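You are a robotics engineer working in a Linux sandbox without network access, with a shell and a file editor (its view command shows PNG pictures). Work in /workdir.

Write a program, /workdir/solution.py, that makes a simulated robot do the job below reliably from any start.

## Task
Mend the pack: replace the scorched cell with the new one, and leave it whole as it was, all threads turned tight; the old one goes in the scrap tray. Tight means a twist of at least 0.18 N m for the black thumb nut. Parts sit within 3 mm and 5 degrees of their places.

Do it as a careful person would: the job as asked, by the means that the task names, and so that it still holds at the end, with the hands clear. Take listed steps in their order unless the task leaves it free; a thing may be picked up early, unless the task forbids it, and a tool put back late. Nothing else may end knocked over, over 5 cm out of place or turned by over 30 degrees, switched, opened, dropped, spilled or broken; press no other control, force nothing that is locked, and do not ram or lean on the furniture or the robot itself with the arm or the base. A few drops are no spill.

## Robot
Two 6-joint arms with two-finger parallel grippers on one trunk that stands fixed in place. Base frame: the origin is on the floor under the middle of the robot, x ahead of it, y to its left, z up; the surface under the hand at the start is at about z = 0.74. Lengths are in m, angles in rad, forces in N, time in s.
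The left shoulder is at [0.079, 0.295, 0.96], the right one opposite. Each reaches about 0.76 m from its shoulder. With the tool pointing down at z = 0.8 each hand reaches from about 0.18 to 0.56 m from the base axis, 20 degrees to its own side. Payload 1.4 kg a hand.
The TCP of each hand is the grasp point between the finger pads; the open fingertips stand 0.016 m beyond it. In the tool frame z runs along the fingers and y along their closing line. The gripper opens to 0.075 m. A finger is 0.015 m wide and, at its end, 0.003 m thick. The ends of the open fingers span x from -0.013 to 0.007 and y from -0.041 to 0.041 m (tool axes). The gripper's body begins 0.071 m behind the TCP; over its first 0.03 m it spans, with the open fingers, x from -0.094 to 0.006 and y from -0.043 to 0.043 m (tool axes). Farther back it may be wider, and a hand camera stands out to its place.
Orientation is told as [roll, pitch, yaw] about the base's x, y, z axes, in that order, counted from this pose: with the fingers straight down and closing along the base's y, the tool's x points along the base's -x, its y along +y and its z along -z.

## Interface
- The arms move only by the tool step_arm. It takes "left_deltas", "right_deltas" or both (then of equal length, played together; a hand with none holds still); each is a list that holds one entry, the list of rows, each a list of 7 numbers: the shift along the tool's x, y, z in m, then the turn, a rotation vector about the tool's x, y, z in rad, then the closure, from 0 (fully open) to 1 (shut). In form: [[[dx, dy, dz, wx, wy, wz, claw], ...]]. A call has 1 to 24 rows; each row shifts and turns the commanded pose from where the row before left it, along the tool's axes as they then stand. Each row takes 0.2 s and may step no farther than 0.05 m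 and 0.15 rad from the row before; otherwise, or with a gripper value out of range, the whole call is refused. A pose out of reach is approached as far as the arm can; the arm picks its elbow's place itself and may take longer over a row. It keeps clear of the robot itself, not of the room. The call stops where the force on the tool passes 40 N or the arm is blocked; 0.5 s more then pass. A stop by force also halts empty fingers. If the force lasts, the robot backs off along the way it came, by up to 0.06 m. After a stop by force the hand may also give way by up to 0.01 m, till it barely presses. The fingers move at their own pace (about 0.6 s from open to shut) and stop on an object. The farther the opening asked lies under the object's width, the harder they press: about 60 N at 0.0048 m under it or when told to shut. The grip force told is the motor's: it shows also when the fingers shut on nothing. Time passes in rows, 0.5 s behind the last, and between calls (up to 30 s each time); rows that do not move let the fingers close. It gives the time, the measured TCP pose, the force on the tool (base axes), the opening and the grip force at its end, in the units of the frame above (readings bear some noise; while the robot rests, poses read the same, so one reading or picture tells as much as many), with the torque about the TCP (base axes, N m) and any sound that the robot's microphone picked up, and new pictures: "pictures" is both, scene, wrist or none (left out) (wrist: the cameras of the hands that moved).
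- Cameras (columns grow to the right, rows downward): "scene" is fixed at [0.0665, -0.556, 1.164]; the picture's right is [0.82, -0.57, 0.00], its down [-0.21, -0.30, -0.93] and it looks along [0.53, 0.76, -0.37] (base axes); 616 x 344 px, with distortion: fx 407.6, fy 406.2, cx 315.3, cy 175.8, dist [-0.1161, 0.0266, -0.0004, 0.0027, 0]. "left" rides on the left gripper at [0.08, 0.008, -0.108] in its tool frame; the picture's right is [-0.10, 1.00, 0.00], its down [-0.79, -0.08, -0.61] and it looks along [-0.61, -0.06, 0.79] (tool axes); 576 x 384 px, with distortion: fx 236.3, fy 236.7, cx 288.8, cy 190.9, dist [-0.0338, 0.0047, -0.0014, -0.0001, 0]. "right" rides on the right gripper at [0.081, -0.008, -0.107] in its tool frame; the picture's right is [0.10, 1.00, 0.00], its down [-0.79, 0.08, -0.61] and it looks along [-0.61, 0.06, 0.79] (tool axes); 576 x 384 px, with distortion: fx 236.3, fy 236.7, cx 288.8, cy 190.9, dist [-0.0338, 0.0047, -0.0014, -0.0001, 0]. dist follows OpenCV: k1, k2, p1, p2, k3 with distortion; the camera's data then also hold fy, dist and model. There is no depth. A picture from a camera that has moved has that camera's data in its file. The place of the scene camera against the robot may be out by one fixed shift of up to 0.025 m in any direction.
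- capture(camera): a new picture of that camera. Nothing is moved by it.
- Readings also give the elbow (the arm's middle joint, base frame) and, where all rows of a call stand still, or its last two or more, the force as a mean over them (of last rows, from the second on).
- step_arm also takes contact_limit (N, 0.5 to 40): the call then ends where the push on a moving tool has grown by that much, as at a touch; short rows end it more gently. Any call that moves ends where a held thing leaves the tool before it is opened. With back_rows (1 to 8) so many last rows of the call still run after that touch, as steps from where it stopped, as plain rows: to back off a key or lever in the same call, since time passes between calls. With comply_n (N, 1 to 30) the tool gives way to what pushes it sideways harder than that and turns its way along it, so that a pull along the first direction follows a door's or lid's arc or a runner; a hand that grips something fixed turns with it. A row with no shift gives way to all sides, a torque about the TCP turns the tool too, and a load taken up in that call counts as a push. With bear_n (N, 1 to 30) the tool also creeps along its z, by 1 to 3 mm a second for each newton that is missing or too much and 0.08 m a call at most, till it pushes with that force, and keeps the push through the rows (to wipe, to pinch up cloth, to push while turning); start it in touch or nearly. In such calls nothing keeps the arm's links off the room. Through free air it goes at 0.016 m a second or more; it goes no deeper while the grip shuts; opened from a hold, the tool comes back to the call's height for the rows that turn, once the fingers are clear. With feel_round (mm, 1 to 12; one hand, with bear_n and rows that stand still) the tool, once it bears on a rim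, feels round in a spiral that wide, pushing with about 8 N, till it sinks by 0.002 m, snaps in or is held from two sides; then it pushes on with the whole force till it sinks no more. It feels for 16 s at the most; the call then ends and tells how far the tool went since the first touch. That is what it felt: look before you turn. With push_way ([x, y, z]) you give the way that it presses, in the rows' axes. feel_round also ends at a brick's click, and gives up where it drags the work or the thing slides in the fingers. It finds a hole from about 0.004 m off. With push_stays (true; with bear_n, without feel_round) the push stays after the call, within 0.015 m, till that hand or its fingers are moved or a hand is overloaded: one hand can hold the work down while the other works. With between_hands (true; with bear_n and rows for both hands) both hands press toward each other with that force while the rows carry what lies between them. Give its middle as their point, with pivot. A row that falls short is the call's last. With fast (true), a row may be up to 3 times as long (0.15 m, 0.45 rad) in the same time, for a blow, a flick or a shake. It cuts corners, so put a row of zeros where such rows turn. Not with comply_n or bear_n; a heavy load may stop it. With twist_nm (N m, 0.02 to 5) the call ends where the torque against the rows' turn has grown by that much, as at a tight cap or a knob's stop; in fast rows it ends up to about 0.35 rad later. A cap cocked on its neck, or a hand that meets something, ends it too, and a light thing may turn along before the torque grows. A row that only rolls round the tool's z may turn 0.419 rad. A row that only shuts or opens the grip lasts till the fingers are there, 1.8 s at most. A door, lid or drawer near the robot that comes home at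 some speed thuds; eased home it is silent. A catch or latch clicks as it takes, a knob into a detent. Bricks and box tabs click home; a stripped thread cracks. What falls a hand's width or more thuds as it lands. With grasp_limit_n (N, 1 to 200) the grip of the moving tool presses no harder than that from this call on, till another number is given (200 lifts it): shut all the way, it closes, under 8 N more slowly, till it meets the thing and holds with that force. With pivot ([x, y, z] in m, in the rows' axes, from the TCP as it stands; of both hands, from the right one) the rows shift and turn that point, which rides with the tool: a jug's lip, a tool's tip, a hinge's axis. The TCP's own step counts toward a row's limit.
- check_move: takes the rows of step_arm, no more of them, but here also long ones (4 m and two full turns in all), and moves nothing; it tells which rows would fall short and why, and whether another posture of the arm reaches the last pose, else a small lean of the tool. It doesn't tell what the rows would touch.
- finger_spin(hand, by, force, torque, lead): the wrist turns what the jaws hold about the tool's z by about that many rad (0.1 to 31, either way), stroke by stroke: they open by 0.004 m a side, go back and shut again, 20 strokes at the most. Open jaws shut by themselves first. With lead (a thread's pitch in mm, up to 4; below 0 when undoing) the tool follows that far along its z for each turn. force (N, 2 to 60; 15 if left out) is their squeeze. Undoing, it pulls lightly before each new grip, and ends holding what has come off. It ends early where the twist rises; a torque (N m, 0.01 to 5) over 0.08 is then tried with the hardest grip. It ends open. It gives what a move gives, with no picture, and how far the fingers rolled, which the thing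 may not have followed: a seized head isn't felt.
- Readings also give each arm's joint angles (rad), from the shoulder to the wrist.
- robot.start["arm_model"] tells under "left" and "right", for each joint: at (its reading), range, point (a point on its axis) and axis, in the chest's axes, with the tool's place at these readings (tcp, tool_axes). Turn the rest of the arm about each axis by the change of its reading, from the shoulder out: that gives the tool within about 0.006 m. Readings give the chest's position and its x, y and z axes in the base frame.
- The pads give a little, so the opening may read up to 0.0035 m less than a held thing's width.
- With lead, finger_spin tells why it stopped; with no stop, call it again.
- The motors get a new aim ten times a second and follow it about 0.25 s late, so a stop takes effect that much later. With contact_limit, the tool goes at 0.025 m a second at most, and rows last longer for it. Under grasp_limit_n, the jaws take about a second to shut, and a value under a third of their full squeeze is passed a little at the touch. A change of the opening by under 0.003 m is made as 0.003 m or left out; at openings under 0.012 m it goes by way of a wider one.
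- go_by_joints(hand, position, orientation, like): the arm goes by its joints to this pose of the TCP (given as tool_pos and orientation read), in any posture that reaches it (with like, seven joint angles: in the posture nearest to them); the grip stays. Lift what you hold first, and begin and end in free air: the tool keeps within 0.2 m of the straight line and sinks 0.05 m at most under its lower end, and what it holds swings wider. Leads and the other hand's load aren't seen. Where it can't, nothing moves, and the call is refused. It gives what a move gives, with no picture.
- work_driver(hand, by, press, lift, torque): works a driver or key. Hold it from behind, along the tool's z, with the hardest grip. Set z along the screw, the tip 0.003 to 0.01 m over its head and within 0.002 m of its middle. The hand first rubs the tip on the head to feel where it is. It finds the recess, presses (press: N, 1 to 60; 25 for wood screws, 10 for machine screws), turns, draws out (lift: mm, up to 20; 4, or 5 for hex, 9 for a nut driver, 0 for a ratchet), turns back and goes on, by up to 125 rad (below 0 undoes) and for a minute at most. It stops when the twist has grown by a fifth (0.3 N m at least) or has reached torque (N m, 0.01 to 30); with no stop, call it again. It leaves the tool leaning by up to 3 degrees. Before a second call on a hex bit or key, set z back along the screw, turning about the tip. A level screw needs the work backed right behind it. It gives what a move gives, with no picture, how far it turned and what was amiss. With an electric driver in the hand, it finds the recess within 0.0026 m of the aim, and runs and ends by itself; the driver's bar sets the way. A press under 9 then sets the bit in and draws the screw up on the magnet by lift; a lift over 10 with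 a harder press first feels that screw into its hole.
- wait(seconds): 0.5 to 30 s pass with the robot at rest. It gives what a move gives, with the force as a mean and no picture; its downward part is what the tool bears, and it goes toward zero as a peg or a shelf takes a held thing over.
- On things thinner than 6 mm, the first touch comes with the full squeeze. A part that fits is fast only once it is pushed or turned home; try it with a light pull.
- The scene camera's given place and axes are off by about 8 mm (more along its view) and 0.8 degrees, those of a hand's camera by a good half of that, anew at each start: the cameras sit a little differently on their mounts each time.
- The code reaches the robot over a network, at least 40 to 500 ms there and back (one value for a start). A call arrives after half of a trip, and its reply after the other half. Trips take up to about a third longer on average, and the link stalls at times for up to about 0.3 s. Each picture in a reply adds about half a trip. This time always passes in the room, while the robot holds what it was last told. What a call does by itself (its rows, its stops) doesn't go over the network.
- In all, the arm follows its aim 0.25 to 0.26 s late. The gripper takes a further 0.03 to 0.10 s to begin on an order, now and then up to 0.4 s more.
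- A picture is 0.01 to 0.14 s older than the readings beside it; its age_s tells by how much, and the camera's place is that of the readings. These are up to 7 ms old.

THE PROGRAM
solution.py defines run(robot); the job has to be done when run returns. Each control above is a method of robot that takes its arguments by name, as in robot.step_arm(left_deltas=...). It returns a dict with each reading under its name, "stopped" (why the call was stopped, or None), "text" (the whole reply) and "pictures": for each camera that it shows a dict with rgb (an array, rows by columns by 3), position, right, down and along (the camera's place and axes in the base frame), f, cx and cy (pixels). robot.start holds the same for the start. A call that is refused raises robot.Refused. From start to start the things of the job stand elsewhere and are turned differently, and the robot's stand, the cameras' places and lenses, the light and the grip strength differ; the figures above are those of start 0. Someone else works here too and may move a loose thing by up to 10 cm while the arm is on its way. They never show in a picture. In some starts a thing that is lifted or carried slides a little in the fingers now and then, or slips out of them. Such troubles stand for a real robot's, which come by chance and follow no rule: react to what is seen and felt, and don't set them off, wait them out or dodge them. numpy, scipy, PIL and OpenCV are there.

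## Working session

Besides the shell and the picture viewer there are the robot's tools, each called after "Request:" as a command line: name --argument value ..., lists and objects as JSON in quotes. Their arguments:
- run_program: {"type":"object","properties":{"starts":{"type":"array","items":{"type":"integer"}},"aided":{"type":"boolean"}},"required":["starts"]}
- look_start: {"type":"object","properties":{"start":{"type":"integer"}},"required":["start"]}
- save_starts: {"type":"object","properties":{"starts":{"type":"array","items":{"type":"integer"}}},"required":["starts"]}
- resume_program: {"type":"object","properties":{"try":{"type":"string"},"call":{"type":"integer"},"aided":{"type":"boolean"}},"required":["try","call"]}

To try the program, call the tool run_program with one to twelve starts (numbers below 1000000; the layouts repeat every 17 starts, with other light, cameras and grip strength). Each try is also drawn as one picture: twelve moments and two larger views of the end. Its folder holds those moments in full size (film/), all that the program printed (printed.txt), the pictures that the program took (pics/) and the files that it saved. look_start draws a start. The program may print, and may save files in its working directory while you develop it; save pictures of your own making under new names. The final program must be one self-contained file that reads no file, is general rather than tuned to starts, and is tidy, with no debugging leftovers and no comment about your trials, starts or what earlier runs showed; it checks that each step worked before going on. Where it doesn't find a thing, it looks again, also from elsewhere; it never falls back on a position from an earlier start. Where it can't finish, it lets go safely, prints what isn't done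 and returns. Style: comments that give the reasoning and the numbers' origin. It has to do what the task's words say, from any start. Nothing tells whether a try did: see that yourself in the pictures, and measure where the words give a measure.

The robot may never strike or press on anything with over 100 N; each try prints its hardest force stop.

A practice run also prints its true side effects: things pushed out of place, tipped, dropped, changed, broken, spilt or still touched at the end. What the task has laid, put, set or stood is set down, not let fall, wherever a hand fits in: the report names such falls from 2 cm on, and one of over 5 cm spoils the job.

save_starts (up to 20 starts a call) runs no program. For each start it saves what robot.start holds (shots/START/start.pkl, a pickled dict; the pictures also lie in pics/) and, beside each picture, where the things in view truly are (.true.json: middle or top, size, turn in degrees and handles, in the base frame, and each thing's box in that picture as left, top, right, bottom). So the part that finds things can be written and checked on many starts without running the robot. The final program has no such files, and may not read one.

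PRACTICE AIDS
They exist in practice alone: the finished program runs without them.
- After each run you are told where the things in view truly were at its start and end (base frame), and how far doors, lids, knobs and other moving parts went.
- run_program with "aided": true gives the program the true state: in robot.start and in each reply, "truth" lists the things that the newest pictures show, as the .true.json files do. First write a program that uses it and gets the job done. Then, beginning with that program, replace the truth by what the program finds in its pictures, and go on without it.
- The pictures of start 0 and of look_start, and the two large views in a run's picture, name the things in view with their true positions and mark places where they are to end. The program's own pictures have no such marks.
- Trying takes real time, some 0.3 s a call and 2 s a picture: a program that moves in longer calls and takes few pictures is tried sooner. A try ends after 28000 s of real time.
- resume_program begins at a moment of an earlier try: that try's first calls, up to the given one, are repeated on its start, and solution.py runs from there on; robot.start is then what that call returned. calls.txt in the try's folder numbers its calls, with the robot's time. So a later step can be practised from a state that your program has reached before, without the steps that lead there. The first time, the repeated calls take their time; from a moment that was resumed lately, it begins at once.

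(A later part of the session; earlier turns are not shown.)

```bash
        for guess in guesses + [place for place in (thing.pose, thing.seat) if place is not None]:
            leeway = 2 + shape.size / MM / 40
            doubt = thing.doubt(inv(guess) @ pose(apply(guess, shape.middle)), spread((leeway, leeway, 1.5), (1.5, 1.5, 5)))
            fit = self.fit(picture, {thing: (guess, doubt)})
            place = max((fit.pose(1) @ flip for flip in shape.flips), key=lambda place: sight.agreement(shape, place))
            merit = fit.quality(1) * sight.agreement(shape, place)
            if fit.quality(1) > 0.5 and merit > best:
                best, thing.pose, thing.missing = merit, place, False
                thing.floor = apply(guess, shape.points)[:, 2].min()
        return not thing.missing

    def visit(self, lookout):
        x, y, z, yaw, tilt = lookout
        side = self.arm.side
        self.travel(tool_pose(np.array([x, side * y, z]) * MM, side * yaw * DEG, tilt * DEG), roughly=True)
        self.look()

    def find(self, thing):
        """Searches for a missing thing: from where the hand is, then from both hands' lookouts, nearest first."""
        self.travel(self.arm.tool, roughly=True)
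        self.look()
        last = thing.nook if thing.pose is None else thing.middle[:2]
        for arm in sorted(self.arms, key=lambda arm: arm is not self.arm):
            for lookout in sorted(LOOKOUTS + FAR_LOOKOUTS, key=lambda at: norm(np.array([at[0], arm.side * at[1]]) * MM - last)):
                if self.spot(thing):
                    return
                self.use(arm)
                self.visit(lookout)
        if not self.spot(thing):
            raise Unfinished(f"the {thing.name} is nowhere to be seen")

    def lost(self):
        return [thing for thing in self.things if thing.missing and thing not in self.scenery]

    def find_pack(self, pack):
        """Searches the present view for the whole pack, and ties this arm's bench frame to it."""
        arm = self.arm
        picture, (view, _, _) = arm.picture(), arm.view()
        # Until then the camera's pitch is off by some degrees, so the pack may seem to hover or to be sunk.
        others = arm.hand() + [Body(MAT, up(-0.1), False, None)]
        guesses = Sight(picture, view, others).scan(pack, Relief.FLOOR[::5, ::5].reshape(-1, 3), np.arange(-80, 81, 10) * DEG, rise=20 * MM)
        fits = [Fit(picture, view, others + [Body(pack.solids, guess, False, 1)], [spread(0.01, 0.01), spread((6, 6, 10), 4)]) for guess in guesses]
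        fit = max(fits, key=lambda fit: fit.quality(1), default=None)
        if fit is None or fit.quality(1) < 0.6 or fit.found[1] < 100:
            return False
        place = fit.pose(1)
        arm.bench = arm.bench @ pose(place[:3, 3] * [1, 1, 0], log(place)[3:] * Z)
        seen, doubt = view @ place, arm.doubt
        weight = inv(adjoint(seen) @ spread(2, 1) @ adjoint(seen).T)
        for _ in range(3):  # the step is too large for one linear update
            arm.doubt = doubt
            view, before, _ = arm.view()
            after = inv(inv(before) + weight)
            arm.learn(after @ weight @ log(seen @ inv(view)), after)
        return True

    def survey(self):
        """Has each arm find its own fingers and the pack, and look over the bench."""
        pack = Shape([solid.moved(thing.pose) for thing in self.things if thing.seated for solid in thing.shape.solids])
        for arm in self.arms:
            self.use(arm)

            def near_robot(y, z, yaw, tilt):
                """Goes to a pose in the base frame, short of the bench's things and above the pack's height."""
                self.travel(inv(arm.bench) @ tool_pose((0.26, arm.side * y, z), arm.side * yaw * DEG, tilt * DEG), roughly=True)
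                return True

            arm.play(arm.pause(1, OPEN))
            if not any(near_robot(y, 0.91, 0, -15) and arm.find_fingers() for y in (0.28, 0.15, 0.4)):
                raise Unfinished(f"the {arm.name} hand's fingers aren't seen against the mat")
            views = ((0.14, -10, 25), (0.08, -35, 25), (0.25, -30, 20), (0.14, 25, 25), (0.2, -10, 5))
            if not any(near_robot(y, 1.02, yaw, tilt) and self.find_pack(pack) for y, yaw, tilt in views):
                raise Unfinished(f"the {arm.name} hand doesn't see the pack")
            if arm is self.arms[0]:
                self.arms[1].bench = arm.bench
            for lookout in (None,) + LOOKOUTS:
                self.visit(lookout) if lookout else self.look()
                for thing in self.things:
                    if thing.missing:
                        self.spot(thing)

    # ------------------------------------------------------------ travelling

    def use(self, arm):
        """Puts this arm to work, and the other out of its way."""
        for other in self.arms:
            if other is not arm:
                self.route(other, other.home)
        self.arm = arm

    def travel(self, goal, roughly=False):
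        """Takes the hand to the lowest safe place straight over a goal; with `roughly`, over the nearest in reach."""
        end, room = self.arm.solve(goal, spare=0.12 * roughly)
        if room < 0 and not roughly:
            raise Mishap(f"a pose is out of the {self.arm.name} arm's reach")
        self.route(self.arm, end)

    def route(self, arm, end):
        """Goes straight up, and along the joints' direct way to these readings, arched over what is in the way."""
        relief = self.relief()
        points = np.vstack([finger_points(arm.width), BODY_POINTS] + ([apply(arm.held.pose, arm.held.shape.sparse)] if arm.held else []))
        path = np.linspace(arm.joints, end, 40)
        direct = poses = arm.true_pose(path)[0]
        lift = np.zeros(len(path))
        for _ in range(6):
            # It stays 12 mm above a cell's height everywhere, since a loose thing may have been moved.
            short = 12 * MM - relief.gap(poses, points, 15 * MM, floor=65 * MM)
            if short.max() < 3 * MM:
                break
            lift = arch(np.maximum(lift + short, 0))
            path = arm.solve(up(lift) @ direct, path)[0]
            poses = arm.true_pose(path)[0]
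        else:
            raise Mishap(f"the {arm.name} arm has no clear way")
        # The arm trails its aim by a quarter of a second: a row at rest keeps it from cutting the corner.
        rows = arm.rows_by_joints(path[:1], 0.02) + arm.pause() if lift[0] > 3 * MM else []
        arm.play(rows + arm.rows_by_joints(path, 0.03 if arm.held else 0.04))
        arm.wound[:] = 0
        arm.correct(poses[-1], 0.4)
        arm.wound[:] = 0


E
cat > src/f_hands.py <<'E'
# ---------------------------------------------------------------- picking and placing

# Where a part is to go: the poses that will do, a bonus for each, and the motions (in the bench frame)
# that the hand must be able to make from there.
Goals = namedtuple("Goals", "places bonus motions")
LIFT = up([0, 30 * MM])
REGRASP = 0.06  # the merit that one more putting down and picking up is worth


class Handler(Bench):
    """Moves parts about. A hand pose's merit is mainly the room, in rad, that it leaves the arm's joints."""

    def room(self, arm, shape, hands, relief, motions):
        """The joints' room at these hand poses and through the motions; -1 where the hand would touch something."""
        flat = hands.reshape(-1, 4, 4)
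        room = np.full(len(flat), -1.0)
        at = np.flatnonzero((flat[:, 2, 2] < -0.45) & (np.abs(flat[:, 2, 1]) < 0.3))  # pointing down, jaws about level
        at = at[relief.gap(flat[at], BODY_POINTS, 10 * MM) > 8 * MM]
        at = at[relief.gap(flat[at], np.vstack([finger_points(shape.opening), finger_points(shape.width)]), 3 * MM) > 2.5 * MM]
        room[at] = np.inf
        for motion in motions:
            room[at] = np.minimum(room[at], arm.solve(motion @ flat[at])[1])
            at = at[room[at] > 0]
        # A near miss counts like a cramped joint.
        room[at] = np.minimum(room[at], np.maximum(0.12, 10 * relief.gap(flat[at], BODY_POINTS, 20 * MM)))
        return room.reshape(hands.shape[:-2])

    def rate(self, arm, part, goals, grasps):
        """The merit of handling a part at each goal, in each of its spins, by each grasp."""
        hands = (goals.places[:, None] @ part.shape.spins)[:, :, None] @ grasps
        room = self.room(arm, part.shape, hands, self.relief(part), goals.motions)
        # At a tilt of 25 degrees a finger's wedge stands upright; from the front the camera sees the most.
        taste = -0.1 * np.abs(hands[..., 2, 0] + np.sin(25 * DEG)) - 0.3 * np.abs(hands[..., 2, 1]) - 0.03 * hands[..., 0, 0]
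        merit = np.minimum(room, 0.25) + taste - 0.03 * (arm is not self.arm) + np.reshape(goals.bonus, (-1, 1, 1))
        return np.where(room > 0.06, merit, -np.inf)

    def space(self, part, places):
        """How far the part would be, at these poses, from anything but bare mat."""
        free = self.bare & (self.relief(part).within(Relief.CELL) == 0)
        free = cv2.distanceTransform(free.astype(np.uint8), cv2.DIST_L2, 5) * Relief.CELL
        return free[Relief.cells(apply(places, part.shape.sparse))].min(-1)

    def clearings(self, part, rest, yaws, count, apart):
        """The best few places on the mat before the pack where the part can be put down in this rest."""
        spots = Relief.FLOOR[::4, ::4].reshape(-1, 3)
        spots = spots[(spots[:, 0] < -0.06) & (norm(spots[:, :2] - part.nook, axis=1) < 0.3)]
        places = pose(spots)[:, None] @ turn(yaws) @ rest
        space = self.space(part, places)
        bonus = np.where(space > 15 * MM, 3 * np.minimum(space - 35 * MM, 0), -np.inf) - 0.5 * norm(spots[:, :2] - part.nook, axis=1)[:, None]
        best, chosen = bonus.max(1), []
        while len(chosen) < count and best.max() > -np.inf:
            chosen.append(best.argmax())
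            best[norm(spots - spots[chosen[-1]], axis=1) < apart] = -np.inf
        fine = bonus[chosen] > -np.inf
        return Goals(places[chosen][fine], bonus[chosen][fine], LIFT)

    def detours(self, part, direct):
        """Ways to a goal by putting the part down and taking it anew, from the merits of the direct ones.

        Returns the merit of each arm's each grasp, and the places to put it down with the merit of going on.
        """
        shape = part.shape
        halts = [self.clearings(part, rest, np.arange(0, 360 if abs(rest[2, 2]) < 0.5 else 1, 30) * DEG, 5, 80 * MM) for rest in shape.rests[:2]]
        halts = Goals(np.vstack([halt.places for halt in halts]), 0, LIFT)
        tables = np.array([self.rate(arm, part, halts, shape.grasps).max(1) for arm in self.arms])  # arm, halt, grasp
        held = direct
        for _ in range(3):
            onward = np.minimum(tables, held[:, None]).max((0, 2), initial=-np.inf) - REGRASP
            held = np.maximum(direct, np.minimum(tables, onward[:, None]).max(1, initial=-np.inf))
        return held, halts, onward

    def direct(self, part, goals):
        """For each arm and grasp, the merit of the best goal."""
        return np.array([self.rate(arm, part, goals, part.shape.grasps).max((0, 1), initial=-np.inf) for arm in self.arms])

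    def fetch(self, part, goals):
        """Gets the part into a hand so that it can be brought to one of the goals, and returns that one."""
        shape = part.shape
        for _ in range(4):
            if not part.holder:
                here = Goals(part.pose[None], 0, up([0, shape.draw if part.seated else 30 * MM]))
                picks = np.array([self.rate(arm, part, here, shape.grasps)[0] for arm in self.arms])  # arm, spin, grasp
                held = self.direct(part, goals)
                if np.minimum(picks.max(1), held).max() < 0:
                    held = self.detours(part, held)[0]
                # The weaker end decides, and the other breaks ties.
                merit = np.minimum(picks, held[:, None]) + 0.1 * (picks + held[:, None])
                if merit.max() == -np.inf:
                    raise Mishap(f"no grasp brings the {part.name} to its place")
                arm, spin, grasp = np.unravel_index(merit.argmax(), merit.shape)
                if self.arms[arm] is not self.arm:
                    self.use(self.arms[arm])
                self.pick(part, shape.spins[spin] @ shape.grasps[grasp])
            elif part.holder is not self.arm:
                self.use(part.holder)
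            goal = self.best_goal(part, goals)
            if goal is not None:
                return goal
            _, halts, onward = self.detours(part, self.direct(part, goals))
            halt = self.best_goal(part, halts, onward)
            if halt is None:
                raise Mishap(f"there is no place to take the {part.name} anew")
            self.set_down(part, halt)
        raise Mishap(f"the {part.name} doesn't come to lie right")

    def best_goal(self, part, goals, onward=np.inf):
        """The best of the goals for the part as it is held, or None."""
        merit, onward = self.rate(self.arm, part, goals, inv(part.pose)[None])[..., 0], np.reshape(onward, (-1, 1))
        merit = np.minimum(merit, onward) + 0.1 * merit
        if merit.max(initial=-np.inf) == -np.inf:
            return None
        place, spin = np.unravel_index(merit.argmax(), merit.shape)
        return goals.places[place] @ part.shape.spins[spin]

    def watch(self, thing, shift, angle):
        """Looks at a thing, which has to be where it was."""
        if not self.look(thing, shift, angle):
            raise Mishap(f"the {thing.name} isn't where it was")
        for other in self.lost():
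            if not self.spot(other):
                raise Mishap(f"the {other.name} isn't where it was")

    def pick(self, part, grasp):
        """Takes the part by this grasp, looking all the way down, and draws it clear."""
        arm, shape = self.arm, part.shape
        leeway = 1 if part.seated else 3
        self.travel(part.pose @ grasp)
        arm.play(arm.pause(1, shape.opening))
        self.watch(part, leeway, leeway)
        if not part.seated:
            now, flipped = (self.sight.agreement(shape, part.pose @ flip) for flip in (shape.flips[0], shape.flips[-1]))
            if flipped > now + 0.1:
                part.pose = part.pose @ shape.flips[-1]
                raise Mishap(f"the {part.name} is the other way round")
            if self.room(arm, shape, part.pose @ grasp, self.relief(part), LIFT[:1]) < 0:
                raise Mishap(f"the {part.name} needs another grasp")
        for height in (28 * MM, 0):  # at the first, the fingertips are just above the part
            arm.move(up(height) @ part.pose @ grasp)
            self.watch(part, 1.5, 1.5)
            arm.settle(part.pose @ grasp if height == 0 else up(height) @ part.pose @ grasp, [GRIP], 2.5 * MM if height else 1 * MM)
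        arm.play(arm.pause(1, 0), grasp_limit_n=shape.force)
        if abs(arm.width - shape.width) > 4 * MM:
            arm.play(arm.pause(1, shape.opening))
            raise Mishap(f"the fingers missed the {part.name}")
        draw = shape.draw if part.seated else 15 * MM
        start = arm.tool
        self.hold(part)
        self.rise(start, draw)
        self.look()

    def hold(self, part):
        """Notes that the jaws have shut on the part, which centres it between them."""
        place = inv(self.arm.tool) @ part.pose
        part.pose = part.taken = pose(-apply(place, part.shape.grip * Z)[1] * Y) @ place
        part.holder, part.seated, self.arm.held = self.arm, False, part

    def rise(self, start, height):
        """Raises the hand straight up from this pose, in steps that keep it from dragging the pack sideways."""
        arm = self.arm
        for step in np.linspace(0, height, int(np.ceil(height / (9 * MM))) + 1)[1:]:
            arm.correct(arm.sideways(start, GRIP), 0.5)
            arm.move(up(step) @ start, 0.005)

    def lower(self, goal, heights, press=4 * MM):
        """Lowers the held part through these heights over its goal, until it bears. Returns its height then.

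        It bears when it has fallen behind its aim by `press`; the arm pushes with about 1.4 N for each mm.
        """
        arm, part = self.arm, self.arm.held
        hand, point = goal @ inv(part.pose), apply(part.pose, part.shape.middle)
        least = (arm.read - arm.aim)[2, 3]
        for height in heights:
            arm.correct(arm.sideways(hand, point), 0.5)
            arm.move(up(height) @ hand, 0.005)
            lag = (arm.read - arm.aim)[2, 3]
            least = min(least, lag)
            if lag > least + press:
                arm.move(up(height + lag - least - 1 * MM) @ hand, 0.005)
                break
        return apply(arm.tool, point)[2] - apply(hand, point)[2]

    def let_go(self, floor):
        """Opens the jaws and sees that the part stays put."""
        arm, part = self.arm, self.arm.held
        part.pose, part.floor, part.holder, arm.held = arm.tool @ part.pose, floor, None, None
        arm.play(arm.pause(1, part.shape.opening))
        self.watch(part, 2, 2)

    def set_down(self, part, goal, into=None):
        """Stands the held part on the mat, or in the tray `into`."""
        arm = self.arm
        self.travel(goal @ inv(part.pose))
        for height in (30 * MM, 10 * MM):
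            if into:
                before = into.middle
                self.watch(into, 3, 2)
                goal = pose((into.middle - before) * [1, 1, 0]) @ goal
            else:
                self.look()
            if self.lost() or not into and self.space(part, goal) < 8 * MM:
                raise Mishap(f"the place for the {part.name} isn't free")
            if self.room(arm, part.shape, goal @ inv(part.pose), self.relief(), LIFT[:1]) < 0:
                raise Mishap(f"the {part.name} has shifted in the fingers")
            arm.move(up(height) @ goal @ inv(part.pose))
        if self.lower(goal, np.arange(6, -13, -3) * MM) > 7 * MM:
            raise Mishap(f"something is in the way of the {part.name}")
        self.let_go(apply(goal, part.shape.points)[:, 2].min())

    def insert(self, part, goal):
        """Lowers the held part into the pack until it bears on its seat."""
        arm, shape = self.arm, part.shape

        def hand(height, offset=(0, 0, 0)):
            return pose(offset) @ up(height) @ goal @ inv(part.pose)

        # What is held hides much of the pack, so the first look is taken from a little aside.
        self.travel(hand(shape.draw, -45 * MM * X), roughly=True)
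        self.look()
        self.travel(hand(0))
        self.look()
        if self.room(arm, shape, hand(0), self.relief(), up([0, shape.draw])) < 0.02:
            raise Mishap(f"the {part.name} has shifted in the fingers")
        over = shape.entry + 7 * MM
        if shape.draw > over + 10 * MM:  # a cell first passes between its neighbours, with 4 mm to spare
            arm.move(hand(shape.draw + 3 * MM))
            arm.settle(hand(shape.draw + 3 * MM), apply(part.pose, shape.keys), 1.2 * MM, level=True)
            if self.lower(goal, np.linspace(shape.draw, over, 6)) > over + 6 * MM:
                raise Mishap(f"the {part.name} doesn't pass")
        # A picture tells the least along its line of sight, so the retries go that way first.
        ahead, aside = unit(hand(0)[:3, 0] * [1, 1, 0]), hand(0)[:3, 1]
        for a, b in ((0, 0), (1, 0), (-1, 0), (0, 1), (0, -1), (2, 0), (-2, 0), (0, 0)):
            offset = (a * ahead + b * aside) * 1.1 * MM
            arm.move(hand(over, offset), 0.005)
            arm.wound[:] = 0
            self.look()
            arm.move(hand(shape.entry + 1.5 * MM, offset), 0.003)
            arm.settle(hand(shape.entry + 1.5 * MM, offset), apply(part.pose, shape.keys), 0.5 * MM, level=True)
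            heights = np.r_[shape.entry - np.arange(0, 9, 2) * MM, np.arange(shape.entry - 12 * MM, -2 * MM, -4 * MM)]
            heights = np.r_[heights, heights[-1] - np.arange(2.5, 11, 2.5) * MM]
            if self.lower(pose(offset) @ goal, heights) < min(3 * MM, shape.entry / 2):
                return
        raise Mishap(f"the {part.name} doesn't go in")


E
cat > src/g_job.py <<'E'
# ---------------------------------------------------------------- the job

PITCH = 1 * MM
NUT_FREE = NUT_SEAT + 5.8 * MM  # a nut leaves its thread here, still 2.5 mm down over the stud's tip
# The tilted hand turns a nut about the upright, between the yaws `low` and `high`, and goes back with open jaws.
Strokes = namedtuple("Strokes", "arm tilt low high")


class Job(Handler):

    def plan_strokes(self, nut):
        """The arm and tilt with the longest stroke at this nut."""
        yaws, relief, plans = np.arange(-200, 201, 5) * DEG, self.relief(nut), []
        for arm in self.arms:
            for tilt in np.arange(20, 46, 5) * DEG:
                hands = tool_pose(apply(nut.seat, NUT.grip * Z), yaws, tilt)
                fine = self.room(arm, NUT, hands, relief, up([0, 16 * MM])) > 0.08
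                ends = np.flatnonzero(np.diff(np.r_[0, fine, 0])).reshape(-1, 2)
                for first, last in ends:
                    span = min(yaws[last - 1] - yaws[first], 180 * DEG)
                    middle = (yaws[last - 1] + yaws[first]) / 2
                    merit = span - 1.5 * abs(tilt - 25 * DEG) - 20 * DEG * (arm is not self.arm)
                    plans.append((merit, Strokes(arm, tilt, middle - span / 2, middle + span / 2)))
        plans = [plan for plan in plans if plan[1].high - plan[1].low > 30 * DEG]
        if not plans:
            raise Unfinished(f"neither arm can turn the {nut.name}")
        return max(plans, key=lambda plan: plan[0])[1]

    @staticmethod
    def at_nut(nut, strokes, yaw, rise=0):
        """The hand round the nut at this yaw, raised by `rise`."""
        return up(nut.floor - NUT_SEAT + rise) @ tool_pose(apply(nut.seat, NUT.grip * Z), yaw, strokes.tilt)

    @staticmethod
    def set_height(nut, height):
        nut.floor = float(np.clip(height, NUT_SEAT, NUT_FREE))
        nut.pose = up(nut.floor - NUT_SEAT) @ nut.seat

    def nut_height(self, nut):
        """Looks at a nut on its stud and returns its height as seen."""
        if not self.look(nut, 0.4, 0):
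            nut.seated = False
            raise Mishap(f"the {nut.name} is off its stud")
        height = nut.pose[2, 3]
        self.set_height(nut, nut.floor)
        return height

    def reach_nut(self, nut, strokes, first, other):
        """Brings the open jaws round the nut at the yaw `first`, with looks over the whole stroke from `other`."""
        if strokes.arm is not self.arm:
            self.use(strokes.arm)
        for yaw in (other, (first + other) / 2, first):
            self.travel(self.at_nut(nut, strokes, yaw))
            self.look()
        self.arm.play(self.arm.pause(1, NUT.opening))
        self.arm.move(self.at_nut(nut, strokes, first))

    def stroke(self, nut, strokes, start, end, **options):
        """Shuts the jaws on the nut and turns it, following its thread. Returns whether a twist stopped it."""
        arm = self.arm
        arm.wound[:] = 0
        arm.settle(self.at_nut(nut, strokes, start), [GRIP], 1 * MM)
        arm.play(arm.pause(1, 0), grasp_limit_n=NUT.force)
        if abs(arm.width - NUT.width) > 4 * MM:
            arm.play(arm.pause(1, NUT.opening))
            raise Mishap(f"the fingers missed the {nut.name}")
        yaws = np.linspace(start, end, 25)
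        rises = np.clip(nut.floor + (yaws - start) / TURN * PITCH, NUT_SEAT, NUT_FREE) - nut.floor
        stopped = arm.play(arm.rows(self.at_nut(nut, strokes, yaws, rises), 0.04), **options)
        self.set_height(nut, nut.floor + (self.yaw(start) - start) / TURN * PITCH)
        return stopped

    def yaw(self, near):
        """The hand's yaw, within half a turn of `near`."""
        jaws = self.arm.tool[:3, 1]
        return near + (np.arctan2(-jaws[0], jaws[1]) - near + np.pi) % TURN - np.pi

    def go_back(self, nut, strokes, start):
        """Opens the jaws and takes them round the nut to the start of the next stroke."""
        arm = self.arm
        yaws = np.linspace(np.clip(self.yaw((strokes.low + strokes.high) / 2), strokes.low, strokes.high), start, 25)
        arm.play(arm.pause(3, NUT.opening) + arm.rows(self.at_nut(nut, strokes, yaws), 0.04))

    def unscrew(self, nut):
        """Turns the nut off its thread, and ends holding it."""
        strokes = self.plan_strokes(nut)
        span = strokes.high - strokes.low
        self.reach_nut(nut, strokes, strokes.low, strokes.high)
        # The last stroke straddles the thread's end, so that the nut isn't let go once it is free.
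        turning = max((NUT_FREE + 0.2 * MM - nut.floor) / PITCH * TURN - span / 2, 0)
        count = int(np.ceil(turning / span))
        for index, sweep in enumerate([turning / max(count, 1)] * count + [span] * int(np.ceil(3 * TURN / span))):
            if index % 4 == 0 or index >= count - 1:
                self.nut_height(nut)
            self.stroke(nut, strokes, strokes.low, strokes.low + sweep)
            if index >= count and self.lift_off(nut):
                return
            self.go_back(nut, strokes, strokes.low)
        raise Unfinished(f"the {nut.name} doesn't come off")

    def lift_off(self, nut):
        """Raises the gripped nut a little. If the pack comes along, it is still on its thread and is put back."""
        arm, start = self.arm, self.arm.tool
        self.hold(nut)
        self.rise(start, 7 * MM)
        # The pack's end may have risen with it, so this view is left loose and isn't learnt from.
        doubt = nut.doubt(inv(nut.pose) @ pose(GRIP), spread((1.5, 0.5, 1.5), 1))
        fit = self.fit(arm.picture(), {nut: (nut.pose, doubt)}, unsteady=spread(1.5, 1))
        if (inv(fit.view) @ fit.pose(1))[2, 3] > NUT_FREE + 2 * MM:
            self.rise(up(7 * MM) @ start, NUT.draw - 5 * MM)
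            self.look()
            return True
        arm.move(start, 0.005)
        nut.holder, nut.seated, arm.held = None, True, None
        self.set_height(nut, NUT_FREE)
        return False

    def start_nut(self, nut):
        """Puts the nut on its stud and turns it onto the thread before it is let go."""
        self.set_seat_centre(nut)
        stud, tip = nut.seat[:3, 3], up(NUT_FREE - NUT_SEAT) @ nut.seat
        goal = self.fetch(nut, Goals(tip[None], 0, np.vstack([up([0, NUT.draw]), turn(np.array([-45, -90]) * DEG, Z, stud)])))
        arm = self.arm
        self.insert(nut, goal)
        hands = up(-1.5 * MM) @ turn(np.arange(0, -181, -5) * DEG, Z, stud) @ goal @ inv(nut.pose)
        hands = hands[np.logical_and.accumulate(arm.solve(hands)[1] > 0.03)]
        arm.play(arm.rows(hands, 0.04))
        nut.holder, nut.seated, arm.held = None, True, None
        self.set_height(nut, NUT_FREE - 0.3 * MM)
        arm.play(arm.pause(1, NUT.opening))
        self.nut_height(nut)

    def set_seat_centre(self, nut):
        pass

    def screw_on(self, nut):
        """Runs the nut down and turns it tight."""
        if not nut.seated:
            self.start_nut(nut)
        strokes = self.plan_strokes(nut)
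        span = strokes.high - strokes.low
        self.reach_nut(nut, strokes, strokes.high, strokes.low)
        for index in range(int(9 * TURN / span)):
            if index % 4 == 0:
                seen = self.nut_height(nut)
                if abs(seen - nut.floor) > 1 * MM:
                    self.set_height(nut, seen)
            if self.stroke(nut, strokes, strokes.high, strokes.low, twist_nm=0.3) and self.is_tight(nut, strokes):
                self.arm.play(self.arm.pause(1, NUT.opening))
                if self.nut_height(nut) < NUT_SEAT + 1.2 * MM:
                    return self.set_height(nut, NUT_SEAT)
                self.unscrew(nut)
                raise Mishap(f"the {nut.name} jammed above the cover")
            self.go_back(nut, strokes, strokes.high)
        raise Unfinished(f"the {nut.name} doesn't get tight")

    def is_tight(self, nut, strokes):
        """Turns the gripped nut on by small steps, and tells whether the twist at rest gets to 0.38 N m.

        That is the 0.18 asked for and 0.2 for the joints' friction in the reading. The jaws slip at about 0.55.
        """
        arm = self.arm
        yaw = self.yaw((strokes.low + strokes.high) / 2)
        for yaw in np.arange(yaw - 3 * DEG, max(yaw - 30 * DEG, strokes.low - 4 * DEG), -4 * DEG):
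            arm.play(arm.rows(self.at_nut(nut, strokes, yaw)) + arm.pause(3))
            if arm.reply[arm.name + "_torque"][2] > 0.38:
                return True
        return False

    def put_aside(self, part):
        """Stands a part upright on the mat."""
        if part.holder or part.seated or part.floor > 1 * MM or part.pose[2, 2] < 0.9:
            yaws = np.array([0] if part.shape.is_round else [0, -20, 20]) * DEG
            self.set_down(part, self.fetch(part, self.clearings(part, part.shape.rests[0], yaws, 20, 30 * MM)))

    def take_off(self, part):
        if part.shape is NUT and part.seated:
            self.unscrew(part)
        self.put_aside(part)

    def find_scorched(self):
        """Tells the scorched cell from the others by its colours, and returns it."""
        for lookout in ((-60, 0, 150, 0, 25), (-60, 40, 150, -30, 25), (-70, -40, 170, 20, 15)):
            self.visit(lookout)
            odds = np.array([self.sight.agreement(SCORCHED_CELL, cell.pose) - self.sight.agreement(GOOD_CELL, cell.pose) for cell in self.cells])
            if (odds > 0).sum() == 1:
                cell = self.cells[odds.argmax()]
                cell.name, cell.shape = "scorched cell", SCORCHED_CELL
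                return cell
        raise Mishap("no one cell looks scorched")

    def in_tray(self, cell):
        return not cell.holder and (np.abs(apply(inv(self.tray.pose), cell.middle)) < np.array([45, 65, 45]) * MM).all()

    def scrap(self, cell):
        """Stands the cell in the scrap tray."""
        if not self.in_tray(cell):
            spots = np.array([(x, y, 4) for x in (-20, 0, 20) for y in (-40, -20, 0, 20, 40)]) * MM
            places = pose(apply(self.tray.shape.laid(self.tray.pose, 0), spots))
            self.set_down(cell, self.fetch(cell, Goals(places, -norm(spots, axis=1), up([0, 45 * MM]))), into=self.tray)
        if not self.in_tray(cell):
            raise Mishap("the scorched cell isn't in the tray")
        self.things.remove(cell)

    def is_home(self, part):
        """Whether the part lies in its seat: within 3 mm of it, the play that it has there, and fully down."""
        points = np.vstack([part.shape.keys, part.shape.middle])
        off = apply(part.pose, points) - apply(part.seat, points)
        return norm(off[:, :2], axis=1).max() < 3 * MM and np.abs(off[:, 2]).max() < 1.5 * MM

    def put_back(self, part):
        """Brings a cell, the strip or the cover into its seat."""
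        if part.holder or not self.is_home(part):
            self.insert(part, self.fetch(part, Goals(part.seat[None], 0, up([0, part.shape.draw]))))
            self.let_go(part.seat[2, 3])
        if not self.is_home(part):
            raise Mishap(f"the {part.name} isn't down in its seat")
        part.pose, part.seated = part.shape.laid(part.pose, part.seat[2, 3]), True

    def persist(self, what, step, *parts):
        """Does a step of the job, taking it up again after a mishap, once all things are found again."""
        self.doing = what
        for _ in range(8):
            try:
                for thing in self.lost():
                    self.find(thing)
                return step(*parts)
            except Mishap as mishap:
                print(f"While trying to {what}: {mishap}.")
                if not self.arm.held:
                    self.arm.play(self.arm.pause(1, max(self.arm.width, NUT.opening)))
        raise Unfinished("it went wrong eight times")

    def mend(self):
        self.persist("look over the bench", self.survey)
        self.persist("stand the new cell up", self.put_aside, self.new_cell)
        for part in self.nuts + [self.cover, self.strip]:
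            self.persist(f"take off the {part.name}", self.take_off, part)
        old = self.persist("find the scorched cell", self.find_scorched)
        self.persist("put the scorched cell in the tray", self.scrap, old)
        self.new_cell.seat = old.seat
        for part in (self.new_cell, self.strip, self.cover):
            self.persist(f"put in the {part.name}", self.put_back, part)
        for nut in self.nuts[::-1]:
            self.persist(f"screw on the {nut.name}", self.screw_on, nut)

    def retire(self):
        for arm in sorted(self.arms, key=lambda arm: arm is not self.arm):
            self.route(arm, arm.home)


def run(robot):
    job = Job(robot)
    try:
        job.mend()
        print("The pack is mended.")
    except Unfinished as reason:
        print(f"Not done: could not {job.doing}, as {reason}.")
    job.retire()
E
python3 - <<'E'
def sub(f,a,b):
    s=open(f).read(); assert s.count(a)==1,(f,a,s.count(a)); open(f,'w').write(s.replace(a,b))
sub('/workdir/src/g_job.py','''        self.set_seat_centre(nut)
''','')
sub('/workdir/src/g_job.py','''    def set_seat_centre(self, nut):
        pass

''','')
sub('/workdir/src/g_job.py','''                for thing in self.lost():
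                    self.find(thing)
''','''                for thing in self.lost() if self.sight else []:
                    self.find(thing)
''')
sub('/workdir/src/b_model.py','''        self.spins = turn(np.arange(0, 360 if is_round else 1, 15) * DEG)
''','''        self.spins = turn(np.arange(0, 360 if is_round else 1, 15) * DEG)
        self.flips = turn(np.array([0, np.pi] if is_round else [0]), X, self.middle)  # its outline hardly tells these apart
''')
sub('/workdir/src/d_arm.py','self.bench = up(0.74)  # the bench frame in the base frame','self.bench = pose((0.55, 0, 0.74))  # the bench frame in the base frame; until the pack is found, the middle of the reach')
sub('/workdir/src/d_arm.py','self.solve(tool_pose((0.2, self.side * 0.46, 0.26), self.side * 45 * DEG, 0))[0]','self.solve(inv(self.bench) @ tool_pose((0.2, self.side * 0.46, 1.0), self.side * 45 * DEG, 0))[0]')
E
cat > mk.sh <<'E'
cat src/[a-g]_*.py > final.py
if [ "$1" = final ]; then cp final.py solution.py; else cat final.py trace.py > solution.py; fi
python3 -c "import solution"
E
echo > trace.py; time sh mk.sh; wc final.py
```

```text
 1610 11188 87281 final.py
real	0m1.760s
user	0m2.575s
sys	0m0.138s
```

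```bash
cd /workdir && ls && wc -l src/* final.py solution.py trace.py && cat mk.sh && cat src/a_head.py src/b_model.py
```

```text
ba.py
cams.pkl
dev.py
final.py
kin0.py
lst.py
m.py
mk.sh
mont.py
o2
pics
runs
shots
solution.py
src
src_old
start0
t1.py
t10.py
t11.py
t2.py
t3.py
t4.py
t5.py
t6.py
t7.py
t8.py
t9.py
trace.py
v
vlib.py
xjob.py
xlib.py
    94 src/a_head.py
   177 src/b_model.py
   326 src/c_edges.py
   213 src/d_arm.py
   301 src/e_bench.py
   244 src/f_hands.py
   255 src/g_job.py
  1610 final.py
  1611 solution.py
     1 trace.py
  4832 total
cat src/[a-g]_*.py > final.py
if [ "$1" = final ]; then cp final.py solution.py; else cat final.py trace.py > solution.py; fi
python3 -c "import solution"
"""Mends the five-cell pack: nuts, cover and contact strip off, the scorched cell into the scrap tray,
the new cell in, and everything back on with the nuts turned tight.

The motors' readings are off by several degrees, while the parts have a millimetre of play. So every move is
steered by the hand cameras: models of the parts are laid on the edges in their pictures, which tells where
the things are, how a part sits in the fingers, and how each arm's readings err.
"""
from collections import namedtuple

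import cv2
import numpy as np
from numpy.linalg import inv, norm
from scipy.linalg import block_diag
from scipy.ndimage import gaussian_filter1d, maximum_filter1d
from scipy.spatial import ConvexHull
from scipy.spatial.transform import Rotation

MM = 1e-3
DEG = np.pi / 180
TURN = 2 * np.pi


class Mishap(Exception):
    """Something went otherwise than planned, and the step has to be taken up anew."""


class Unfinished(Exception):
    """A step that could not be made to work."""


# ---------------------------------------------------------------- poses
# A pose is a 4 x 4 matrix. These functions also take whole arrays of them.

X, Y, Z = np.eye(3)


def pose(position=(0, 0, 0), rotvec=(0, 0, 0)):
    position, rotvec = np.broadcast_arrays(np.asarray(position, float), np.asarray(rotvec, float))
    out = np.zeros(position.shape[:-1] + (4, 4))
    out[..., :3, :3] = Rotation.from_rotvec(rotvec.reshape(-1, 3).copy()).as_matrix().reshape(position.shape + (3,))
    out[..., :3, 3], out[..., 3, 3] = position, 1
    return out


def up(height):
    return pose(np.multiply.outer(height, Z))


def turn(angle, axis=Z, centre=(0, 0, 0)):
    return pose(centre) @ pose(rotvec=np.multiply.outer(angle, axis)) @ pose(np.negative(centre))


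def apply(frame, points):
    points = np.asarray(points, float)
    return points @ np.swapaxes(frame[..., :3, :3], -1, -2) + (frame[..., None, :3, 3] if points.ndim > 1 else frame[..., :3, 3])


def log(frame):
    """Shift and rotation vector of a pose: the inverse of exp()."""
    shift = frame[..., :3, 3]
    rotvec = Rotation.from_matrix(frame[..., :3, :3].reshape(-1, 3, 3)).as_rotvec()
    return np.concatenate([shift, rotvec.reshape(shift.shape)], axis=-1)


def exp(twist):
    return pose(twist[..., :3], twist[..., 3:])


def adjoint(frame):
    """Carries a small motion told in a frame's own axes to the axes around it."""
    out = np.zeros(frame.shape[:-2] + (6, 6))
    out[..., :3, :3] = out[..., 3:, 3:] = frame[..., :3, :3]
    out[..., :3, 3:] = np.cross(frame[..., :3, 3:], frame[..., :3, :3], axis=-2)
    return out


def unit(vector):
    return np.asarray(vector, float) / np.maximum(norm(vector, axis=-1, keepdims=True), 1e-12)


def spread(shift, angle):
    """Covariance of a pose from its standard deviations in mm and degrees (one number, or one for each axis)."""
    return np.diag(np.r_[np.ones(3) * shift * MM, np.ones(3) * angle * DEG] ** 2)


DOWN = np.diag([-1.0, 1.0, -1.0, 1.0])  # the tool with its fingers straight down and its camera toward -x
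GRIP = np.array([1, 0, 10]) * MM  # parts are taken near the fingertips, which end 8 mm below this point of the tool


def tool_pose(point, yaw, tilt):
    """The tool with its grip at `point` and its jaws level, the wrist leaning toward the camera by `tilt`."""
    return pose(point) @ turn(yaw) @ turn(np.negative(tilt), Y) @ DOWN @ pose(-GRIP)


# ---------------------------------------------------------------- shapes
# Sizes are in mm, measured in pictures of the parts; colours are as they look beside the bench's mat.
# The bench frame has its origin on the mat under the pack's middle, y along the pack to the robot's left,
# x away from the pack's labelled front, and z up.

BLUE, BLACK, STEEL, GREY, WHITE = (75, 112, 148), (45, 47, 47), (150, 148, 146), (195, 195, 192), (215, 210, 200)
YELLOW, GREEN, RED, BROWN = (215, 190, 30), (35, 105, 62), (165, 28, 26), (50, 28, 12)
BRASS, COPPER, ORANGE = (130, 100, 45), (142, 82, 46), (200, 95, 32)
UNKNOWN = (-1, -1, -1)
STUDS, SOCKETS = (87, -87), (-60, -30, 0, 30, 60)  # along y
CELL_SEAT, STRIP_SEAT, COVER_SEAT, NUT_SEAT = 12 * MM, 77 * MM, 71 * MM, 96 * MM  # heights of their undersides
OPEN = 75 * MM


class Solid:
    """A convex solid, from its corners in mm. Only a traced one is looked for; the others just hide things."""

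    def __init__(self, corners, colour, traced=True):
        hull = ConvexHull(np.array(corners, float))
        planes, face = np.unique(hull.equations.round(6), axis=0, return_inverse=True)
        pairs = [(a, k, b) for a, row in enumerate(hull.neighbors) for k, b in enumerate(row) if face[a] < face[b]]
        self.corners = hull.points[hull.vertices] * MM
        self.planes = planes * [1, 1, 1, MM]
        self.edges = np.array([hull.points[np.delete(hull.simplices[a], k)] for a, k, _ in pairs]) * MM
        self.sides = np.array([(face[a], face[b]) for a, _, b in pairs])
        self.triangles, self.normals = hull.points[hull.simplices] * MM, hull.equations[:, :3]
        self.colour, self.traced = colour, traced

    def moved(self, frame):
        return Solid(apply(frame, self.corners) / MM, self.colour, self.traced)

    def surface(self, spacing):
        """Rows of point, normal and colour, all over the solid."""
        rows = []
        for corners, normal in zip(self.triangles, self.normals):
            count = int(norm(corners - np.roll(corners, 1, axis=0), axis=1).max() / spacing) + 1
            a, b = np.tril_indices(count + 1)
            points = np.c_[count - a, b, a - b] @ corners / count
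            rows.append(np.c_[points, np.tile(np.r_[normal, self.colour], (len(points), 1))])
        return np.vstack(rows)


def box(xs, ys, zs, colour, traced=True):
    return Solid([(x, y, z) for x in xs for y in ys for z in zs], colour, traced)


def circle(radius, count=32):
    return radius * np.array([(np.cos(a), np.sin(a)) for a in np.arange(count) * TURN / count])


def prism(outline, zs, colour, traced=True):
    return Solid([(x, y, z) for x, y in outline for z in zs], colour, traced)


def rod(radius, zs, colour, y=0, traced=True):
    return prism(circle(radius) + (0, y), zs, colour, traced)


def walls(outer, inner, zs, colour):
    """A ring of walls between two outlines."""
    return [prism([outer[k - 1], outer[k], inner[k - 1], inner[k]], zs, colour) for k in range(len(outer))]


def octagon(x, y, corner):
    half = [(x, y - corner), (x - corner, y), (corner - x, y), (-x, y - corner)]
    return half + [(-a, -b) for a, b in half]


def thin_out(points, spacing):
    """Indices of the first of these points in each cube of this size."""
    return np.unique(np.floor(points / spacing), axis=0, return_index=True)[1]


def cloud(solids, spacing):
    """The solids' corners, and points on their faces about this far apart."""
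    faces = np.vstack([solid.surface(spacing)[:, :3] for solid in solids])
    return np.vstack([solid.corners for solid in solids] + [faces[thin_out(faces, spacing)]])


class Shape:
    """A rigid body made of solids.

    rests: the angles from upright, in degrees, at which it stays put. A round one is the same all round its z.
    """

    def __init__(self, solids, rests=(0,), is_round=False):
        self.solids, self.is_round, self.leans = solids, is_round, np.array(rests) * DEG
        self.points = cloud(solids, 2.5 * MM)
        low, high = self.points.min(0), self.points.max(0)
        self.middle, self.size = (low + high) / 2, (high - low).max()
        self.rests = [self.laid(turn(lean, X) @ pose(-self.middle), 0) for lean in self.leans]
        # Marks are points of the outer surface, by whose colours the body is known in a picture.
        marks = np.vstack([solid.surface(self.size / 50) for solid in solids])
        marks = marks[np.random.default_rng(0).permutation(len(marks))]
        for solid in solids:
            probes = marks[:, :3] + 0.05 * MM * marks[:, 3:6]
            marks = marks[(probes @ solid.planes[:, :3].T + solid.planes[:, 3]).max(1) > 0]
        self.marks = marks[np.sort(thin_out(marks[:, :3], self.size / 40))]
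        self.spins = turn(np.arange(0, 360 if is_round else 1, 15) * DEG)
        self.flips = turn(np.array([0, np.pi] if is_round else [0]), X, self.middle)  # its outline hardly tells these apart

    def laid(self, place, floor):
        """The nearest pose in which it is at rest on a floor of this height."""
        lean = np.arccos(np.clip(place[2, 2], -1, 1))
        rest = self.leans[np.abs(self.leans - lean).argmin()]
        place = turn(rest - lean, unit(np.cross(Z, place[:3, 2])), apply(place, self.middle)) @ place
        return up(floor - apply(place, self.points)[:, 2].min()) @ place


class Part(Shape):
    """A shape that is handled, by jaws that close along its x.

    grip: the height at which they take it; width: how wide it is there; force: their squeeze in N.
    entry: how far over its seat it first meets the pack; draw: how far it has to be raised to be clear of it.
    """

    def __init__(self, solids, grip, width, force, entry, draw, is_round=False):
        super().__init__(solids, (0, 90, 180) if is_round else (0,), is_round)
        self.grip, self.width, self.force, self.entry, self.draw = grip * MM, width * MM, force, entry * MM, draw * MM
        self.opening = min(self.width + 20 * MM, OPEN)
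        self.sparse = cloud(solids, 12 * MM)
        self.keys = np.outer([0] if is_round else STUDS, Y) * MM  # the points that have to meet socket or studs
        # A short part fits between the fingers any way up. Over a long one, camera or palm would touch it.
        yaws, tilts = ([90], np.arange(-180, 180, 5)) if is_round else ([-90, 90], np.arange(10, 41, 5))
        self.grasps = np.vstack([tool_pose(self.grip * Z, yaw * DEG, tilts * DEG) for yaw in yaws])


def finger(side, colour, margin=0.0):
    """One finger in the tool frame with the jaws shut, from its sections: z, far edge, outer and inner face."""
    sections = ((16, -5.3, 2.8, -0.2), (-11, -29, 7.6, 0.5), (-30, -51, 15.5, 3), (-49, -84, 23.2, 1), (-62, -92, 23.2, 1))
    return [Solid([(x, side * y, z + margin) for z, far, outer, inner in pair
                   for x, y in ((7 + margin, inner - margin), (7 + margin, outer + margin),
                                (far, inner - margin), (far, inner + 2 + margin))], colour)
            for pair in zip(sections, sections[1:])]


def cell(sleeve, band, ring):
    """A cell, plus end up. Its sleeve is in two pieces so that the rim of its socket is traced too."""
    solids = [rod(13, (0, 29.2), sleeve), rod(13, (29.2, 63.3), sleeve), band,
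              rod(11, (63.3, 64), ring), rod(5.4, (64, 65), STEEL)]
    return Part(solids, grip=50, width=26, force=30, entry=29.2, draw=68, is_round=True)


FINGERS = {side: finger(side, (52, 52, 52)) for side in (-1, 1)}
FINGER_MASKS = {side: finger(side, UNKNOWN, 0.8) for side in (-1, 1)}
PALM = [box((-94, 12), (-62, 62), (-100, -61), UNKNOWN)]
CAMERA_AND_WRIST = [box((66, 94), (-22, 22), (-122, -94), UNKNOWN), box((0, 66), (-12, 12), (-128, -105), UNKNOWN),
                    box((-90, 3), (-45, 45), (-200, -100), UNKNOWN)]
FINGER_POINTS = {side: cloud(FINGERS[side], 9 * MM) for side in (-1, 1)}
BODY_POINTS = cloud(PALM + CAMERA_AND_WRIST, 18 * MM)

MAT = [box((-2000, 2000), (-2000, 2000), (-10, 0), BLUE, False)]
FIXTURE = Shape([box((-47, 47), (-127.2, 127.2), (0, 7.6), STEEL), box((-45.2, -34), (-35, 35), (7.6, 8.3), YELLOW)]
                + [box((a * x0, a * x1), (b * y0, b * 106), (7.6, 19), BLACK)
                   for x0, x1, y0 in ((22.5, 30, 85), (9, 22.5, 98.5)) for a in (-1, 1) for b in (-1, 1)])
BASE = Shape([box((-22, 22), (-98, 98), (7.6, 41.2), BLACK), box((-22.1, -22), (20, 70), (29.2, 38.8), GREY),
              box((-22.1, -22), (-63.3, -27), (29.8, 38.4), (150, 50, 55), False)]
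             + [rod(6, (41.2, 77), BLACK, y) for y in STUDS] + [rod(3, (77, 104), (105, 105, 100), y) for y in STUDS])
GOOD_CELL = cell(GREEN, rod(13.1, (55.8, 58.6), (150, 170, 160), traced=False), (185, 38, 34))
SCORCHED_CELL = cell(BROWN, rod(13.1, (43, 56), (28, 22, 20), traced=False), (42, 38, 35))
STRIP = Part([box((-10.9, 10.9), (-95.2, 95.2), (0, 1.4), COPPER),
              Solid([(a * x, b * y, z) for a in (-1, 1) for b in (-1, 1)
                     for x, y, z in ((8.2, 15.8, 1.4), (8.2, 15.8, 12.3), (6.3, 13.8, 14.3))], ORANGE)],
             grip=12, width=17, force=20, entry=27.5, draw=32)
COVER = Part([box((-23.9, 23.9), (-102, 102), (0, 25), GREY),
              prism(((-12.3, -45.2), (-12.3, -19.2), (12.6, -32.2)), (25, 25.1), BLACK, False),
              prism(((-10, -42), (-10, -22.4), (8.8, -32.2)), (25, 25.2), YELLOW)],
             grip=13, width=48, force=25, entry=27.5, draw=37)
NUT = Part([rod(8, (0, 5.2), BRASS, traced=False), rod(14.1, (5.2, 15.9), BLACK)],
           grip=13.5, width=28, force=40, entry=2.5, draw=10, is_round=True)
TRAY = Shape([prism(octagon(55, 75, 5), (0, 4), RED)] + walls(octagon(55, 75, 5), octagon(52, 72, 4), (4, 35), RED))
HOLDER = Shape([box((-33, 33), (-33, 33), (0, 6), (85, 87, 87))] + walls(circle(17, 12), circle(14, 12), (6, 24), BLACK))
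# The leaflet leans back by 30 degrees. Only its foot is traced: the rest shows against a white wall.
LEAFLET = Shape([Solid([(z * np.tan(30 * DEG) + back, y, z) for z in zs for y in (-213, 213) for back in (0, 3)], WHITE, zs[0] == 0)
                 for zs in ((0, 80), (80, 264))])
```

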